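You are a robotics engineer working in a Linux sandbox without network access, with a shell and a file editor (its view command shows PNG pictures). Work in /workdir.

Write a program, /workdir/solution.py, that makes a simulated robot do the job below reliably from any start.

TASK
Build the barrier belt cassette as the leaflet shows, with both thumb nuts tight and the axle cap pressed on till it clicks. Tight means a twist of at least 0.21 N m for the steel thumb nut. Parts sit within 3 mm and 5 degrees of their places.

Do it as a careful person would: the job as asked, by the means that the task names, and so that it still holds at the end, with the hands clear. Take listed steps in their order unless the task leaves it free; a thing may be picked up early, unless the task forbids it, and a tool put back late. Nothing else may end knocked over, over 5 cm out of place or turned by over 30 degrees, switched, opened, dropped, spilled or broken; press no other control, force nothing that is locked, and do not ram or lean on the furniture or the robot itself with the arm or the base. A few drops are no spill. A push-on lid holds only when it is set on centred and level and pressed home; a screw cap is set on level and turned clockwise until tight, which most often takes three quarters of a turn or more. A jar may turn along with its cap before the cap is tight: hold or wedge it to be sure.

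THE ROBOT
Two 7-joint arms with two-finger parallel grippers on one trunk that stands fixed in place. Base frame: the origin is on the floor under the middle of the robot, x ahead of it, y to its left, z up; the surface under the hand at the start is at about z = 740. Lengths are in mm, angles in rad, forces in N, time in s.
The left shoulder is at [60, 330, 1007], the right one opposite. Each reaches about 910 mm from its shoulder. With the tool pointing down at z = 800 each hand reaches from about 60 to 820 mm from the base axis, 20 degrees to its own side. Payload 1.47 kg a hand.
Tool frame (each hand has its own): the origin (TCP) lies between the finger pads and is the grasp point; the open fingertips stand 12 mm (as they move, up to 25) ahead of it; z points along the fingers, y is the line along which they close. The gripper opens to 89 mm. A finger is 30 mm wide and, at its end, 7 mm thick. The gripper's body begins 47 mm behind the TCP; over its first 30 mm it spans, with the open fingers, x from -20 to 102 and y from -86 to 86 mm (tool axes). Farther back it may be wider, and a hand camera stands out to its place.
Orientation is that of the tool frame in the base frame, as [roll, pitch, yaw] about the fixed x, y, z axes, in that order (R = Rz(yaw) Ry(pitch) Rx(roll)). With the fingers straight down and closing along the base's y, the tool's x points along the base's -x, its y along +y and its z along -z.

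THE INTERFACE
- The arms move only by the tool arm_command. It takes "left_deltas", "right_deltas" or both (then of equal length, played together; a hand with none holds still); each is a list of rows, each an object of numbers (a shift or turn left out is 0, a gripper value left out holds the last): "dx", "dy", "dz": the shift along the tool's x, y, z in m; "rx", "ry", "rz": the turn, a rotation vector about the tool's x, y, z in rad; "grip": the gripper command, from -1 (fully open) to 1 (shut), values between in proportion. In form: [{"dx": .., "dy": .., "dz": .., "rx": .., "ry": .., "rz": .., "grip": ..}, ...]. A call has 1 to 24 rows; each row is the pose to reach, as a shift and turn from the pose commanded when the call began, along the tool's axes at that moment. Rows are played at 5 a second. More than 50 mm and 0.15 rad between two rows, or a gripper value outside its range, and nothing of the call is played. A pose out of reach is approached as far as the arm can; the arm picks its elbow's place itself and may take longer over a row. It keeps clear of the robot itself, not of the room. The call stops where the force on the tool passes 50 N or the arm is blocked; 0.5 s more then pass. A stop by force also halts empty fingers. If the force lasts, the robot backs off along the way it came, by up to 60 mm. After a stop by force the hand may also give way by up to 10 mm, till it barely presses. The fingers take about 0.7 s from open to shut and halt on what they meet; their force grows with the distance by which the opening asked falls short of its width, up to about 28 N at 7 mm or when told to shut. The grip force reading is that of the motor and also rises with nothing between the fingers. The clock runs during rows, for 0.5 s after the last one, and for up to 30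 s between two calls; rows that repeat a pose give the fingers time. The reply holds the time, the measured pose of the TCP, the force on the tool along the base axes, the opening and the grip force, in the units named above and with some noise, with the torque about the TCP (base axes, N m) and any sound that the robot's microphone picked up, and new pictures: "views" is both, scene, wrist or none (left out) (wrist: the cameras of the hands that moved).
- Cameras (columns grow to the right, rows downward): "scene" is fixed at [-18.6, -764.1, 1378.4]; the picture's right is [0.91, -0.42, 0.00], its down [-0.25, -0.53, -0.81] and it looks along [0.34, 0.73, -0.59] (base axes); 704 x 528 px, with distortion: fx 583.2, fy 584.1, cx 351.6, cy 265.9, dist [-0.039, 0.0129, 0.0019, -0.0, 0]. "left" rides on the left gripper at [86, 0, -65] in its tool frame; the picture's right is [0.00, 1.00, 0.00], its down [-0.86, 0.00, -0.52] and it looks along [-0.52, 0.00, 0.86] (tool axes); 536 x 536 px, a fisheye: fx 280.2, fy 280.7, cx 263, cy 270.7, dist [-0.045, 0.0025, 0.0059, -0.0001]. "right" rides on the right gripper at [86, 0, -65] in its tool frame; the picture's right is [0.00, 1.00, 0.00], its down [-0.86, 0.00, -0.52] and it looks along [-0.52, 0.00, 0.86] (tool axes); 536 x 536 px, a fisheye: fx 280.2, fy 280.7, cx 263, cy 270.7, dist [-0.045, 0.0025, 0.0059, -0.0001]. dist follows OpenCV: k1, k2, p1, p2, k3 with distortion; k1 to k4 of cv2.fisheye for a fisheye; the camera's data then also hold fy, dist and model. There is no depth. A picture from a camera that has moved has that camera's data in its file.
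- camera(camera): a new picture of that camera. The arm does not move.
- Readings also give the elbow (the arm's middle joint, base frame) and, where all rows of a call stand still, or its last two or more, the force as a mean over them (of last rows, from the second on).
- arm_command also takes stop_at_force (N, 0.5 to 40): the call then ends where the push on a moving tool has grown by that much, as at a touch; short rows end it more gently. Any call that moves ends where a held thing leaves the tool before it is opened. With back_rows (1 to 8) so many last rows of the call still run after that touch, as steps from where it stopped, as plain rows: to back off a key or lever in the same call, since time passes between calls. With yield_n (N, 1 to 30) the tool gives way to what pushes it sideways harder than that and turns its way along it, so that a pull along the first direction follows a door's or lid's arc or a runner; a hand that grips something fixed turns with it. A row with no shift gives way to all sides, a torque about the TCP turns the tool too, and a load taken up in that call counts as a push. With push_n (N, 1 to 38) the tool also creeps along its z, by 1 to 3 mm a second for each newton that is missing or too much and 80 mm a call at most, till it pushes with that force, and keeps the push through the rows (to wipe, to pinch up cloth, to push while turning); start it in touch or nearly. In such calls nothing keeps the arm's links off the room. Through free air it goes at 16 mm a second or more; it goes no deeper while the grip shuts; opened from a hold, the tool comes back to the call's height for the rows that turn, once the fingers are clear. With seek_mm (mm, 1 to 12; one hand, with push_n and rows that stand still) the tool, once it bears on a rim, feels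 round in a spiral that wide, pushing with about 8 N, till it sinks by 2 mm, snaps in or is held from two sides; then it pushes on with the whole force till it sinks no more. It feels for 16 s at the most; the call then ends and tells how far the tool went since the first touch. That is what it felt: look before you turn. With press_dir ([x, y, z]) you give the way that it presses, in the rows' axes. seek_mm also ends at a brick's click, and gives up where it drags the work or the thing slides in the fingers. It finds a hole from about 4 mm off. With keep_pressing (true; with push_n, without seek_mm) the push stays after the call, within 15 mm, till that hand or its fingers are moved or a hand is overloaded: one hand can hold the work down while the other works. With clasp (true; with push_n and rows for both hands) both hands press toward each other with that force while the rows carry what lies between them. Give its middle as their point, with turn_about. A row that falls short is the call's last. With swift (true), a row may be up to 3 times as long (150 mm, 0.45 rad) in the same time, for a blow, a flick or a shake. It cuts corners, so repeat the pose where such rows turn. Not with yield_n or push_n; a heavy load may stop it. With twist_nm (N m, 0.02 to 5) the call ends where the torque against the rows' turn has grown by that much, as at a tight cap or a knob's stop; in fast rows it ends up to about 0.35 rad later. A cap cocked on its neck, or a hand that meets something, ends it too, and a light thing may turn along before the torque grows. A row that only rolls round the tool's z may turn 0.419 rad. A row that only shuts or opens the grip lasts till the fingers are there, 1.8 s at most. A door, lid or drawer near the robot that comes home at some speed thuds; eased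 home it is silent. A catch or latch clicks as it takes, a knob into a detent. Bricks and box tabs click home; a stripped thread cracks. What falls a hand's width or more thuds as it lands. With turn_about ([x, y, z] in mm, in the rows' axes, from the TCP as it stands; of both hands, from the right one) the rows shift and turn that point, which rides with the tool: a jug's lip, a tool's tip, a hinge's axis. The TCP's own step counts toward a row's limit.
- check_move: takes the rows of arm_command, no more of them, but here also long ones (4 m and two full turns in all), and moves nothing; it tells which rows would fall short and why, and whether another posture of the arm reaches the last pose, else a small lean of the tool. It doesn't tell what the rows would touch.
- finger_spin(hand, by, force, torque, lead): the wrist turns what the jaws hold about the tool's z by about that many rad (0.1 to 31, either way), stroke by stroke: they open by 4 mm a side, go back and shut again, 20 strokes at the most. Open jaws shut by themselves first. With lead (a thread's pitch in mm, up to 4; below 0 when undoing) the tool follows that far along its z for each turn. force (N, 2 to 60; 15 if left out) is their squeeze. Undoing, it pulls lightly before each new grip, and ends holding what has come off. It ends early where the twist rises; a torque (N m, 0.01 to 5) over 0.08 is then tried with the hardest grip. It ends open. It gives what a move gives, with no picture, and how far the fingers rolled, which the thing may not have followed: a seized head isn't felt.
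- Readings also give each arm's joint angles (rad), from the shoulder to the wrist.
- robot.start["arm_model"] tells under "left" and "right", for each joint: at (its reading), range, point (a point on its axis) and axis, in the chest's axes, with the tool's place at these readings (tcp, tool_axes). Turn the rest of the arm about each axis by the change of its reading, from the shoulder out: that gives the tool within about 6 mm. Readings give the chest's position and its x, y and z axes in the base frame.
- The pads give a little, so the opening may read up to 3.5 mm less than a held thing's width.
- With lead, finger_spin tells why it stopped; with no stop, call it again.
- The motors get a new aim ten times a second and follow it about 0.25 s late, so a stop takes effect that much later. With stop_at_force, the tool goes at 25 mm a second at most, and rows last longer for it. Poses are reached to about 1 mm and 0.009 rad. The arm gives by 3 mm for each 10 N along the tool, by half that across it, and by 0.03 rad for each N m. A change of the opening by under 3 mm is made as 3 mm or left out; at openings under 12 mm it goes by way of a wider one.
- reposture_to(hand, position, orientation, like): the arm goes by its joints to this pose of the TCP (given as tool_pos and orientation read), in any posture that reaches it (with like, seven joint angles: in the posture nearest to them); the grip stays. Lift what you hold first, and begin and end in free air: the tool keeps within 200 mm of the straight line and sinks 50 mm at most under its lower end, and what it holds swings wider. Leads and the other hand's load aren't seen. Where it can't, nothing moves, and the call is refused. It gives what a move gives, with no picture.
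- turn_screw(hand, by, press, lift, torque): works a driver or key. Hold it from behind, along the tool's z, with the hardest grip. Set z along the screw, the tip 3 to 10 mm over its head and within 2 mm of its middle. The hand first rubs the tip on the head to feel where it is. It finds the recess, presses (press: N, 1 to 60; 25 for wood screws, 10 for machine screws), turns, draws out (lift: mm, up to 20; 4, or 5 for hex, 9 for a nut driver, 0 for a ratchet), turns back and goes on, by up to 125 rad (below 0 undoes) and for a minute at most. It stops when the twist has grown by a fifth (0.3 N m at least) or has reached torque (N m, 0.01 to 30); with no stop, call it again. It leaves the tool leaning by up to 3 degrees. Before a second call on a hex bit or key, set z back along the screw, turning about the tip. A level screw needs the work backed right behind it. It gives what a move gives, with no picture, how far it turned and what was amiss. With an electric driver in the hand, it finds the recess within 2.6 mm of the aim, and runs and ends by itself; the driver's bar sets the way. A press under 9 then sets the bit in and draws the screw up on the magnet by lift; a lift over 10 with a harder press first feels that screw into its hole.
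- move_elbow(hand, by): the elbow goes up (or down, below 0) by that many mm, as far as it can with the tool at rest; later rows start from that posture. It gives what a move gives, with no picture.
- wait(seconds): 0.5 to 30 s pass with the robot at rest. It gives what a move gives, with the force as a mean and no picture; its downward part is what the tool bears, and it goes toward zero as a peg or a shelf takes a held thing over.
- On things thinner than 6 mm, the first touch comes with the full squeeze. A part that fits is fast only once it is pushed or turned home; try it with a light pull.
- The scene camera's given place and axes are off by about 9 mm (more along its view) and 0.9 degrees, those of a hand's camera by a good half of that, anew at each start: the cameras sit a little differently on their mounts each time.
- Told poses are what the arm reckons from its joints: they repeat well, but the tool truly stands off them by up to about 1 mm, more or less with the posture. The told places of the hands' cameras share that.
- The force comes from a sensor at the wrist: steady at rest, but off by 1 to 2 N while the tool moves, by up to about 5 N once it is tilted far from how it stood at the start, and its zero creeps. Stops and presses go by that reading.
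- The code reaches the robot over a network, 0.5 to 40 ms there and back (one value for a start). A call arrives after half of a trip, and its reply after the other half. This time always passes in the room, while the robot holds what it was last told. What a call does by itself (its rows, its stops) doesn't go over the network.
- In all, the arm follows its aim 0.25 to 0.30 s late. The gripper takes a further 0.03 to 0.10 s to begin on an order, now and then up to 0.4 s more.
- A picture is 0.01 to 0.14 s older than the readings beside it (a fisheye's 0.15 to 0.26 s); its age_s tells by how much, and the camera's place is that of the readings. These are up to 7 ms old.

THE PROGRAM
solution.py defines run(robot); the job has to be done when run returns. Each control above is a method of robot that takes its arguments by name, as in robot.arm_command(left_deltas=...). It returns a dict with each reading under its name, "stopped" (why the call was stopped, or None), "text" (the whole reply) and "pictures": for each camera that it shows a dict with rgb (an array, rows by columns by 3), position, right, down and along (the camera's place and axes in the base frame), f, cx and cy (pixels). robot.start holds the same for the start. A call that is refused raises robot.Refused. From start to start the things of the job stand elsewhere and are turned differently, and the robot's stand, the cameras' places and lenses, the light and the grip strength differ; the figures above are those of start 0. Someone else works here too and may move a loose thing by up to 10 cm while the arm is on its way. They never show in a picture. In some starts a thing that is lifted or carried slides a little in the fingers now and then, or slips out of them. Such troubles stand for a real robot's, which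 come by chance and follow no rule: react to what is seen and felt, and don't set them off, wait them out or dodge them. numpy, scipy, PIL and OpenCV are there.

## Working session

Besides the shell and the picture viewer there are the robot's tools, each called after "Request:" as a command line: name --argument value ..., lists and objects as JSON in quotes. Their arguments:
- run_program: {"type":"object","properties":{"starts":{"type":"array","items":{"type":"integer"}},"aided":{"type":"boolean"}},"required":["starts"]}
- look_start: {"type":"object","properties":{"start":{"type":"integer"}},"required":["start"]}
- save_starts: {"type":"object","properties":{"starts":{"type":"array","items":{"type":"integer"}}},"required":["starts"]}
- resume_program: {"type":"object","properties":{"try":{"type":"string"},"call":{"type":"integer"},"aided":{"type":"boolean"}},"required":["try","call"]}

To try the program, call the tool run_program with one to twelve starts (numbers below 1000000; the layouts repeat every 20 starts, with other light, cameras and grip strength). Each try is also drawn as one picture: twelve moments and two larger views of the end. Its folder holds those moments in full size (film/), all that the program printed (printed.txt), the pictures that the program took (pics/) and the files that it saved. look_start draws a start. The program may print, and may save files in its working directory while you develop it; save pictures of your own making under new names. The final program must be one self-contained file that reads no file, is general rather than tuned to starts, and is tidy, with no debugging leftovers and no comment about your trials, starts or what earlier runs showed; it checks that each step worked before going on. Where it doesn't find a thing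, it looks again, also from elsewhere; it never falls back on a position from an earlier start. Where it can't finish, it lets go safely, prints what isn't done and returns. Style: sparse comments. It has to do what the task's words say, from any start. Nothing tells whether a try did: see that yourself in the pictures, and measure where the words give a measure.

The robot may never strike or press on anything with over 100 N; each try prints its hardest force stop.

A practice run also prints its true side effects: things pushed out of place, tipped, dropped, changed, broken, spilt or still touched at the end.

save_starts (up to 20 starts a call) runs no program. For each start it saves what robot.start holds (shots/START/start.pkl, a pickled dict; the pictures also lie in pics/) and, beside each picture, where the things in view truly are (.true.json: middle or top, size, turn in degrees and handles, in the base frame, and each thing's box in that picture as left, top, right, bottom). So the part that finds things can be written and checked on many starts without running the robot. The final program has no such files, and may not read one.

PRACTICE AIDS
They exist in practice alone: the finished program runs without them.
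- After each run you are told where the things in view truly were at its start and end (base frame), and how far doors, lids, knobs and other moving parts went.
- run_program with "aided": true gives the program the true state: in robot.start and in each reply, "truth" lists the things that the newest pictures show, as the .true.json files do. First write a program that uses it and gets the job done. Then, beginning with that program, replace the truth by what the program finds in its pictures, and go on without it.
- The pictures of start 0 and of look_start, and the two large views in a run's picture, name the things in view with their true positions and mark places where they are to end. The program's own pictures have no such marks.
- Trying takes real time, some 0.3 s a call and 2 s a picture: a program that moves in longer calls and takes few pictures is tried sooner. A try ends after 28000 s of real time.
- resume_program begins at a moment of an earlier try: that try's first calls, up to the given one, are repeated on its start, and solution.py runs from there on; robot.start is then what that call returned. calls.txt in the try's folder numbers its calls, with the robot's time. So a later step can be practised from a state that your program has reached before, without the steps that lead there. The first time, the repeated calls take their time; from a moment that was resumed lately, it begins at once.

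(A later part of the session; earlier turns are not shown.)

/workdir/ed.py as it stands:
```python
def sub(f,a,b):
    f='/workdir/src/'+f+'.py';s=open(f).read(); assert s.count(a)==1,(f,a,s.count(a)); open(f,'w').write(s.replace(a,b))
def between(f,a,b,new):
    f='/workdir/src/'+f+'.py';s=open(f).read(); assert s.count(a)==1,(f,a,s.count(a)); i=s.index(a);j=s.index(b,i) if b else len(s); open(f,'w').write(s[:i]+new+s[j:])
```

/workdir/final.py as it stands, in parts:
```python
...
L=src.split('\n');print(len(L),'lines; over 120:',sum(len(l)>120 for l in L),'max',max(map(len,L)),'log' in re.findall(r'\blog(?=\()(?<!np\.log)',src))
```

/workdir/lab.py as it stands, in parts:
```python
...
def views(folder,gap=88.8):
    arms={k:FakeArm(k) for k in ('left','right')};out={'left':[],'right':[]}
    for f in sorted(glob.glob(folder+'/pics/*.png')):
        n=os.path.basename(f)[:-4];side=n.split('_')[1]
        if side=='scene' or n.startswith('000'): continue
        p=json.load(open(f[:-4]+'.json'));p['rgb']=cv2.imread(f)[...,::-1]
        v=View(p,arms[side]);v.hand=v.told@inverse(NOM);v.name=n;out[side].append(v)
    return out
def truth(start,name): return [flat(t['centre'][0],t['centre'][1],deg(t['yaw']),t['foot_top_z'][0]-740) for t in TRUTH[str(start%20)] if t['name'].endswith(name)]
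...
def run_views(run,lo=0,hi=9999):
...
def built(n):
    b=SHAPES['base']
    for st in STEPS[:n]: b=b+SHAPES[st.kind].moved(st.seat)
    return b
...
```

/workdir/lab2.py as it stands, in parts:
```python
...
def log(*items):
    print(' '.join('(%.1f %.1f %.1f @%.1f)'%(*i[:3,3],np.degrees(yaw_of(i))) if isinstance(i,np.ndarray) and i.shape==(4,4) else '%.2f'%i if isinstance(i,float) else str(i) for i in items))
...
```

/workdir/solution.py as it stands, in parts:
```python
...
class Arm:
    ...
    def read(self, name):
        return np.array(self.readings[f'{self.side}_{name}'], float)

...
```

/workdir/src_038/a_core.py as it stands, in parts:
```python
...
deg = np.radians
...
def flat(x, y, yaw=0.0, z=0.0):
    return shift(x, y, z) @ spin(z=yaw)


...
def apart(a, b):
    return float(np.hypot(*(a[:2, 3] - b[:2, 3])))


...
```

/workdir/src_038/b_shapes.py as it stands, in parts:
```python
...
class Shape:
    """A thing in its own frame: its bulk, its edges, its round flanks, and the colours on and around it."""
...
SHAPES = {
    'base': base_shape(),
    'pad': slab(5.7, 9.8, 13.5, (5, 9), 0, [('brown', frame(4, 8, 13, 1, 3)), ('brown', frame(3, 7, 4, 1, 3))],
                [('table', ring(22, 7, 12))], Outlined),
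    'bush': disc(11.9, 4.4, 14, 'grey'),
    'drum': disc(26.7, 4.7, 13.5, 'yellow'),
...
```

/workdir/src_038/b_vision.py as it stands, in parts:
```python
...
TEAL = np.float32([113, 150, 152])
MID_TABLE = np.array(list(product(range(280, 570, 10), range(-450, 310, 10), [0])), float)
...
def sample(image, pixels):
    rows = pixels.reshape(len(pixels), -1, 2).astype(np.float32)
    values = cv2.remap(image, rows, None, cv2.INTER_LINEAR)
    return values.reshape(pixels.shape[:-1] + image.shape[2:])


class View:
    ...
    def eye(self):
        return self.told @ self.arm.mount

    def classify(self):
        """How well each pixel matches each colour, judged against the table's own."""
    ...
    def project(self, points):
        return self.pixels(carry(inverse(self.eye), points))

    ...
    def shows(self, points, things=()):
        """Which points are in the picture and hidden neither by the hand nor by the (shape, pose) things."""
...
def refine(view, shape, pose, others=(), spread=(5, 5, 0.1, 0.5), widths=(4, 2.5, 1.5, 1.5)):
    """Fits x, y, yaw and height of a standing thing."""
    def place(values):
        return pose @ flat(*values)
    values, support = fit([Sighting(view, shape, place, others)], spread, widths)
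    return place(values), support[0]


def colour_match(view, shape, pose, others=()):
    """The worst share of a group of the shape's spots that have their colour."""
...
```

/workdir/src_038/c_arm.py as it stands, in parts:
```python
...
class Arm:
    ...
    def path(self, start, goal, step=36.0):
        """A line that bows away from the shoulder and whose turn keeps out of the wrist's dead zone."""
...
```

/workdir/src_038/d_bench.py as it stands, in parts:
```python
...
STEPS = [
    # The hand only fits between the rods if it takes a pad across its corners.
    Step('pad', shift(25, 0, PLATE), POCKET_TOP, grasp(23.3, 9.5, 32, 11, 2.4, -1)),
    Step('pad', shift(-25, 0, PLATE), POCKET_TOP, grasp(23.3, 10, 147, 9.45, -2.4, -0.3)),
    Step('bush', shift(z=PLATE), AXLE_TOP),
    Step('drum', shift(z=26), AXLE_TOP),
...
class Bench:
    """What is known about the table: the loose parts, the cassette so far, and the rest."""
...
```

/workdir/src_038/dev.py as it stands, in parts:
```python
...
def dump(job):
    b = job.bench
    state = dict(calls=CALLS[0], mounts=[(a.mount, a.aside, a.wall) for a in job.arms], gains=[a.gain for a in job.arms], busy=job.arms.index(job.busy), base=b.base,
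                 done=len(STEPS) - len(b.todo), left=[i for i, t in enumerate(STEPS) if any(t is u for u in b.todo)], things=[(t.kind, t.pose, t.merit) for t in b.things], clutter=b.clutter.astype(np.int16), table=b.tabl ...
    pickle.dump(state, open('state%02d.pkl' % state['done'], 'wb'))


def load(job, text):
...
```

Request:
resume_program --try "039_start303" --call 439 --aided true

```text
start 303: the program ran to its end; ended at 1012 s after 146 calls; force stops 0; side effects: none; picture: runs/047_start303/film.png
truly, at the start (base frame, mm): cassette base middle [548.0, 37.0, 809.0], turned -170.0 degrees; nylon bush middle [422.0, -40.0, 747.0], turned -140.0 degrees; nylon bush middle [389.0, 38.0, 747.0], turned -169.0 degrees; spring drum middle [400.0, -194.0, 747.0], turned -57.0 degrees; red belt spool middle [671.0, -239.0, 765.0], turned -174.0 degrees; brake pad middle [380.0, -320.0, 747.0], turned -146.0 degrees; brake pad middle [482.0, -63.0, 747.0], turned -2.0 degrees; corner pillar middle [369.0, 215.0, 799.0], turned -88.0 degrees; corner pillar middle [371.0, 160.0, 799.0], turned -88.0 degrees; corner pillar middle [428.0, 217.0, 799.0], turned -88.0 degrees; corner pillar middle [431.0, 162.0, 799.0], turned -88.0 degrees; belt roller middle [373.0, 105.0, 796.0], turned -88.0 degrees; belt roller middle [433.0, 108.0, 796.0], turned -88.0 degrees; wall panel middle [555.0, -200.0, 798.0], turned 0.0 degrees; wall panel middle [555.0, -250.0, 798.0], turned 0.0 degrees; wall panel middle [555.0, -300.0, 798.0], turned 0.0 degrees
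truly, at the end (base frame, mm): cassette base middle [548.0, 37.0, 809.0], turned -170.0 degrees; nylon bush middle [548.0, 37.0, 837.0], turned -10.0 degrees; spring drum middle [548.0, 37.0, 773.0], turned 56.0 degrees; red belt spool middle [548.0, 37.0, 805.0], turned -28.0 degrees; brake pad middle [573.0, 41.0, 759.0], turned 10.0 degrees; brake pad middle [523.0, 32.0, 759.0], turned 10.0 degrees; corner pillar middle [508.0, -21.0, 799.0], turned 90.0 degrees; corner pillar middle [605.0, -3.0, 799.0], turned -33.0 degrees; corner pillar middle [492.0, 76.0, 799.0], turned -32.0 degrees; corner pillar middle [588.0, 93.0, 799.0], turned 57.0 degrees; belt roller middle [529.0, 85.0, 796.0], turned 58.0 degrees; belt roller middle [550.0, 89.0, 796.0], turned 82.0 degrees; wall panel middle [600.0, 46.0, 798.0], turned -80.0 degrees; wall panel middle [557.0, -16.0, 798.0], turned 10.0 degrees; wall panel middle [496.0, 27.0, 798.0], turned -80.0 degrees; cassette lid middle [625.0, 270.0, 750.0], turned 99.0 degrees
```

```bash
cd /workdir && cp final_v2.py solution.py; ./lg 047_start303 170 | grep -v "  base\|room [0-9.]*$\|true\|follow"; python3 - <<'E'
p=None
for l in open('/workdir/runs/047_start303/truth.txt'):
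    c,t=eval(l);k=[x['tilt'] for x in t if 'panel' in x['name'] and 'stand' not in x['name']]
    if k!=p: print(c,k,end='; ')
    p=k
E
```

```text
== runs/047_start303
[450]   gripped 4.00 [ 0.6 -1.  -0.1]
[456]   DROP askew
[466]   gripped 4.00 [ 0.6 -1.   0.1]
[472]   DROP askew
[487]   seated (-0.0 0.1 0.7 @-0.1) 0.32 0.00
[487]   seated (0.1 -0.2 -0.3 @0.1) 0.57 0.93
[487]   found panel [ 554.33 -249.66   58.  ] up [0. 0. 1.] 1 0
[487] 12 panel [-52.3   0. ] right (554.7 -199.6 12.0 @-179.8) 853.00
[496]   gripped 4.00 [ 0.5 -0.9  0. ]
[501]   held [ 0.54 -0.05 -0.85  0.02  0.01  0.06] [0.9]
[506]   enter 0 0 True 17.53 [ 1.51 -1.66  0.11] [ 0.14 -0.01  0.05]
[508]   lowered 12.73 10.00 [ 1.66 -0.22 -3.9 ]
[512]   seated (-0.2 0.5 0.8 @0.3) 0.76 1.00
[527]   found panel [ 555.76 -300.23   58.  ] up [0. 0. 1.] 1 0
[527] 13 panel [ 0.  52.3] right (554.3 -249.7 12.0 @179.8) 916.80
[536]   gripped 4.00 [ 0.5 -1.3  0.1]
[541]   held [ 0.72  0.02  0.12 -0.    0.06  0.03] [0.81]
[546]   enter 0 0 False 21.80 [0.64 1.53 0.71] [ 0.1   0.07 -0.01]
[548]   enter 0.64 0.64 False 22.69 [0.4  1.19 0.2 ] [0.13 0.14 0.  ]
[550]   enter -0.64 0.64 True 17.20 [0.62 0.51 0.4 ] [ 0.25  0.13 -0.02]
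[552]   lowered 11.90 10.00 [ 0.54  0.92 -2.3 ]
[556]   seated (0.4 0.8 0.7 @-0.0) 0.74 1.00
[556] 14 panel [52.3  0. ] right (555.8 -300.2 12.0 @179.8) 964.60
[566]   gripped 4.00 [ 0.9 -0.8  0. ]
[571]   held [ 0.62  0.05 -0.42  0.04 -0.11  0.04] [0.92]
[576]   enter 0 0 True 17.39 [ 1.03 -0.63  0.5 ] [0.13 0.12 0.  ]
[578]   lowered 12.29 10.00 [ 2.42  0.63 -3.41]
[582]   seated (-0.0 -0.6 0.7 @0.3) 0.73 1.00
445 [0, 0, 0]; 
```

```bash
cd /workdir && cat > t73.py <<'E'
# panel seat checks on look-round views near the cassette, for seats known to be empty / full
from lab2 import *
import re,sys
lab.log=lambda *a:None
def score(b,step,v):
    shape=SHAPES[step.kind];seat,others=b.base@step.seat,[(b.built,b.base)]
    pose,support=refine(v,shape,seat,others,(0.6,0.6,0.03,2))
    return support,colour_match(v,Shape([],[],spots=shape.spots[:1]),pose,others),pose[2,3]-seat[2,3]
out=[]
for d in sorted(glob.glob('runs/0[234]*')):
    if not os.path.exists(d+'/log.txt') or not os.path.exists(d+'/views.txt'): continue
    done=None;base=None;rounds=[]
    for l in open(d+'/log.txt'):
        m=re.match(r'\[(\d+)\] (\d+) (\w+) ',l)
        if m: done=int(m[2])
        m=re.match(r'\[(\d+)\]   base .* \((\S+) (\S+) (\S+) @(\S+)\)',l)
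        if m: base=flat(float(m[2]),float(m[3]),deg(float(m[5])),float(m[4]))
        m=re.match(r'\[(\d+)\]   found',l)
        if m and done and base is not None and 10<=done: rounds.append((int(m[1]),done,base))
    seen=0
    for call,done,base in rounds:
        try: V=run_views(d[5:],call-10,call)
        except Exception as e: continue
        vs=[v for v in V.values() if apart(v.eye,base)<200 and v.eye[2,3]>280]
        if len(vs)<2 or seen>2: continue
        seen+=1
        for v in vs:
            g=TEAL/np.median(sample(v.image,v.project(MID_TABLE[v.shows(MID_TABLE)])),0);v.image*=g;v.colours=v.classify()
        b=Bench();b.base=base
        for k in (12,13,14):
            if k>done+0 and done>=12 or done>14 and False: continue
            if done>15: continue
            b.built=built(min(k,done) if done<12 else k)
            out.append((k<done,d[5:],call,k,[score(b,STEPS[k],v) for v in vs]))
pickle.dump(out,open('t73.pkl','wb'))
for full in (False,True):
    o=[x for x in out if x[0]==full];print('full' if full else 'empty',len(o))
    import collections
    print(sorted(collections.Counter((sum(s>.4 and c>.4 and abs(z)<4 for s,c,z in x[4]),len(x[4])) for x in o).items()))
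    for x in o:
        n=sum(s>.4 and c>.4 and abs(z)<4 for s,c,z in x[4])
        if (n>0)!=full or full and n<len(x[4])-1: print('  ',x[1:4],np.round(x[4],2)[:,:2].tolist())
E
timeout 560 python3 t73.py
```

```text
no table 524
no table 527
no table 547
empty 52
[((np.int64(0), 2), 19), ((np.int64(0), 3), 15), ((np.int64(0), 4), 4), ((np.int64(1), 2), 4), ((np.int64(1), 3), 2), ((np.int64(1), 4), 4), ((np.int64(2), 2), 1), ((np.int64(2), 3), 2), ((np.int64(2), 4), 1)]
   ('025_start0', 591, 12) [[0.26, 0.77], [0.41, 0.71]]
   ('025_start15', 386, 13) [[0.19, 0.71], [0.09, 0.0], [0.62, 0.85]]
   ('025_start15', 386, 14) [[0.27, 0.3], [0.62, 0.76], [0.09, 0.97]]
   ('025_start18', 496, 14) [[0.36, 0.02], [0.44, 0.52]]
   ('025_start18', 526, 14) [[0.36, 0.01], [0.56, 0.42]]
   ('025_start19', 720, 13) [[0.12, 0.8], [0.55, 0.94], [0.31, 0.11], [0.52, 0.94]]
   ('025_start19', 748, 13) [[0.21, 0.81], [0.37, 0.84], [0.22, 0.12], [0.57, 0.88]]
   ('025_start6', 769, 13) [[0.29, 0.03], [0.61, 0.92], [0.2, 0.0], [0.14, 0.0]]
   ('025_start6', 827, 13) [[0.33, 1.0], [0.59, 0.73]]
   ('025_start8', 903, 12) [[0.39, 0.04], [0.15, 0.0], [0.27, 0.0], [0.47, 0.72]]
   ('025_start8', 976, 12) [[0.44, 0.96], [0.42, 0.78]]
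   ('028_start16', 733, 13) [[0.09, 0.0], [0.41, 0.68], [0.57, 0.4]]
   ('029_start43', 567, 13) [[0.21, 0.03], [0.24, 0.3], [0.81, 0.96], [0.24, 0.88]]
   ('029_start47', 471, 13) [[0.48, 0.72], [0.21, 0.08], [0.53, 0.97]]
full 26
[((np.int64(0), 2), 1), ((np.int64(0), 4), 4), ((np.int64(1), 2), 2), ((np.int64(1), 4), 5), ((np.int64(2), 2), 11), ((np.int64(3), 3), 1), ((np.int64(4), 4), 2)]
   ('022_start14', 582, 12) [[0.0, 0.45], [0.0, 0.94], [0.26, 0.93], [0.5, 0.87]]
   ('022_start14', 582, 13) [[0.0, 0.33], [0.0, 0.8], [0.0, 0.92], [0.05, 0.84]]
   ('022_start14', 582, 14) [[0.31, 0.68], [0.0, 0.85], [0.02, 1.0], [0.11, 0.88]]
   ('022_start14', 597, 12) [[0.0, 0.84], [0.0, 1.0], [0.56, 1.0], [0.34, 0.99]]
   ('022_start14', 597, 13) [[0.0, 0.57], [0.4, 1.0], [0.05, 0.87], [0.0, 0.95]]
   ('022_start14', 597, 14) [[0.24, 0.98], [0.0, 1.0], [0.05, 1.0], [0.02, 0.99]]
   ('022_start14', 627, 12) [[0.0, 0.84], [0.24, 1.0], [0.45, 1.0], [0.02, 1.0]]
   ('022_start14', 627, 13) [[0.0, 0.75], [0.0, 1.0], [0.46, 1.0], [0.29, 1.0]]
   ('022_start14', 627, 14) [[0.0, 1.0], [0.0, 1.0], [0.04, 1.0], [0.0, 1.0]]
   ('025_start10', 694, 12) [[0.0, 0.0], [0.0, 0.0]]
```

```bash
cd /workdir && cat > t74.py <<'E'
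from lab2 import *
import re,sys,collections
lab.log=lambda *a:None
def score(b,step,v):
    shape=SHAPES[step.kind];seat,others=b.base@step.seat,[(b.built,b.base)]
    pose,support=refine(v,shape,seat,others,(0.6,0.6,0.03,2))
    return support,colour_match(v,Shape([],[],spots=shape.spots[:1]),pose,others),pose[2,3]-seat[2,3]
out=[]
for d in sorted(glob.glob('runs/0[234]*'))[int(sys.argv[1])::2]:
    if not os.path.exists(d+'/log.txt') or not os.path.exists(d+'/views.txt'): continue
    base=None;rounds=[];pend=[]
    for l in open(d+'/log.txt'):
        m=re.match(r'\[(\d+)\] (\d+) (\w+) ',l)
        if m: rounds+=[(c,int(m[2]),b) for c,b in pend];pend=[]
        m=re.match(r'\[(\d+)\]   base .* \((\S+) (\S+) (\S+) @(\S+)\)',l)
        if m: base=flat(float(m[2]),float(m[3]),deg(float(m[5])),float(m[4]))
        m=re.match(r'\[(\d+)\]   found',l)
        if m and base is not None: pend.append((int(m[1]),base))
    seen=collections.Counter()
    for call,done,base in rounds:
        if seen[done]>0 or done>15: continue
        try: V=run_views(d[5:],call-10,call)
        except Exception as e: continue
        vs=[v for v in V.values() if apart(v.eye,base)<200 and v.eye[2,3]>280]
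        if len(vs)<2: continue
        seen[done]+=1
        for v in vs:
            g=TEAL/np.median(sample(v.image,v.project(MID_TABLE[v.shows(MID_TABLE)])),0);v.image*=g;v.colours=v.classify()
        b=Bench();b.base=base;b.built=built(done)
        for k in range(done,16):
            if k==done or STEPS[k].kind in ('roller','pillar','panel') and (STEPS[k].kind==STEPS[done].kind or k==done+1):
                if not (STEPS[k].kind=='pad' and done==1): out.append((False,STEPS[k].kind,d[5:],call,k,[score(b,STEPS[k],v) for v in vs]))
        if done>=2:
            b.built=built(done-1);out.append((True,STEPS[done-1].kind,d[5:],call,done-1,[score(b,STEPS[done-1],v) for v in vs]))
pickle.dump(out,open(f't74_{sys.argv[1]}.pkl','wb'))
E
(timeout 560 python3 t74.py 0 >/dev/null & timeout 560 python3 t74.py 1 >/dev/null; wait)
cat > t75.py <<'E'
import pickle,collections,numpy as np
out=sum([pickle.load(open(f't74_{i}.pkl','rb')) for i in (0,1)],[])
for kind in ('pad','bush','drum','roller','spool','pillar','panel','lid'):
  for full in (False,True):
    o=[x for x in out if x[0]==full and x[1]==kind];thr=.88 if kind=='pad' else .4
    N=lambda x:int(sum(s>.4 and c>thr and abs(z)<4 for s,c,z in x[5]))
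    print(kind,'full' if full else 'empty',len(o),' '.join('%d/%d:%d'%(*k,n) for k,n in sorted(collections.Counter((N(x),len(x[5])) for x in o).items())))
    for x in o:
        if not full and N(x)>1 or full and kind=='panel': print('     ',x[2:5],np.round(x[5],2)[:,:2].tolist())
E
python3 t75.py
```

```text
pad empty 3 0/2:1 0/3:1 0/4:1
pad full 6 0/2:1 2/2:3 2/3:1 3/4:1
bush empty 13 0/2:6 0/3:3 0/4:2 1/2:2
bush full 4 2/2:2 3/3:1 4/4:1
drum empty 2 0/2:1 0/3:1
drum full 5 2/2:1 2/3:1 3/3:1 4/4:2
roller empty 15 0/2:5 0/3:6 0/4:4
roller full 10 1/2:2 2/2:6 3/3:2
spool empty 7 0/2:6 0/3:1
spool full 7 2/2:4 3/3:2 4/4:1
pillar empty 32 0/2:13 0/3:10 0/4:7 1/3:1 1/4:1
pillar full 11 2/2:4 3/3:5 4/4:2
panel empty 22 0/2:10 0/3:4 0/4:2 1/2:3 1/4:3
panel full 11 0/4:1 1/2:2 2/2:6 3/3:1 4/4:1
      ('022_start14', 582, 14) [[0.31, 0.68], [0.0, 0.85], [0.02, 1.0], [0.11, 0.88]]
      ('025_start10', 694, 13) [[0.71, 1.0], [0.0, 0.0]]
      ('025_start19', 1291, 12) [[0.87, 1.0], [0.69, 1.0]]
      ('025_start19', 1554, 14) [[0.5, 1.0], [0.54, 1.0]]
      ('028_start16', 705, 12) [[0.6, 1.0], [0.76, 1.0]]
      ('029_start43', 567, 12) [[0.76, 1.0], [0.81, 1.0], [0.68, 1.0], [0.64, 1.0]]
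      ('029_start48', 481, 13) [[0.55, 0.0], [0.76, 1.0]]
      ('025_start15', 509, 12) [[0.7, 1.0], [0.52, 1.0]]
      ('025_start15', 656, 13) [[0.71, 1.0], [0.77, 1.0]]
      ('025_start8', 2020, 12) [[0.74, 1.0], [0.71, 1.0], [0.81, 1.0]]
      ('038_start21', 541, 14) [[0.75, 1.0], [0.97, 1.0]]
lid empty 3 0/2:2 0/4:1
lid full 0 
```

```bash
cd /workdir && python3 - <<'E'
import glob,re,numpy as np,pickle
out=[]
for f in glob.glob('runs/0[1-4]*/log.txt'):
    kind=None;L=[l for l in open(f) if 'true' not in l and '    >' not in l]
    for i,l in enumerate(L):
        m=re.match(r'\[(\d+)\] (\d+) (\w+) ',l)
        if m: kind=m[3]
        m=re.match(r'\[(\d+)\]   seated \((.*)\) (\S+) (\S+)',l)
        if m and kind=='panel' and any('lowered' in x for x in L[i-3:i]) and float(m[3])>.4: out.append((float(m[4]),float(m[3]),f[5:-8],m[1]))
out.sort();print(len(out),out[:8])
o=sum([pickle.load(open(f't74_{i}.pkl','rb')) for i in (0,1)],[])
print(sorted(round(float(c),2) for x in o if x[1]=='panel' and not x[0] for s,c,z in x[5] if s>.4 and abs(z)<4))
from ed import sub
sub('d_bench', "        return support > 0.4 and colour > (0.88 if step.kind == 'pad' else 0.4) and abs(pose[2, 3] - seat[2, 3]) < 4\n",
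"        least = {'pad': 0.88, 'panel': 0.97}.get(step.kind, 0.4)\n        return support > 0.4 and colour > least and abs(pose[2, 3] - seat[2, 3]) < 4\n")
E
python3 final.py; cp solution.py final_v3.py; diff final_v2.py final_v3.py
```

```text
128 [(0.0, 0.79, '025_start12', '939'), (0.04, 0.41, '025_start15', '656'), (0.94, 0.78, '029_start51', '397'), (1.0, 0.41, '022_start9', '479'), (1.0, 0.43, '029_start53', '459'), (1.0, 0.43, '038_start213', '462'), (1.0, 0.45, '040_start303', '708'), (1.0, 0.46, '022_start14', '468')]
[0.0, 0.0, 0.0, 0.04, 0.11, 0.49, 0.61, 0.71, 0.72, 0.96, 1.0]
1938 lines; over 120: 0 max 120 False
1021c1021,1022
<         return support > 0.4 and colour > (0.88 if step.kind == 'pad' else 0.4) and abs(pose[2, 3] - seat[2, 3]) < 4
---
>         least = {'pad': 0.88, 'panel': 0.97}.get(step.kind, 0.4)
>         return support > 0.4 and colour > least and abs(pose[2, 3] - seat[2, 3]) < 4
1173a1175,1184
> def wedged(views, pose, others):
>     """A panel that seems upright at a pose, if it is in truth jammed in its slot with one corner up."""
>     shape = WHOLE_SHAPES['panel']
>     top = shift(z=shape.height)
>     starts = [pose @ top @ spin(y=lean) @ inverse(top) for lean in (-0.2, 0, 0.2)]
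>     finds = [settle(views, 'panel', raised(start, PLATE - lowest(shape, start)), others) for start in starts]
>     best = max(finds, key=lambda thing: thing.merit)
>     return best if best.merit > 0.61 and abs(best.pose[2, 0]) > np.sin(deg(4)) else None
> 
> 
1180c1191
<         return Thing(kind, agreed[0], 1)
---
>         return kind == 'panel' and wedged(views, agreed[0], others) or Thing(kind, agreed[0], 1)
1692c1703,1704
<         move.held = None
---
>         if move.held is not None:
>             move.thing.pose, move.held = arm.pose @ move.held, None
1767c1779
<             if self.level(move) < entry - (0.8 if shallow else 3.5):
---
>             if self.level(move) < entry - (2 if shallow else 3.5):
1799a1812,1813
>             if arm.gap < move.hold.width / 2:
>                 raise Failed('it has fallen off the stud')
```

```bash
cd /workdir && cmp solution.py final_v3.py && wc -l solution.py && python3 -c "import ast;ast.parse(open('solution.py').read());print('ok')" && ls runs | tail -5
```

```text
1937 solution.py
ok
043_start306
044_start304
045_start304
046_start303
047_start303
```

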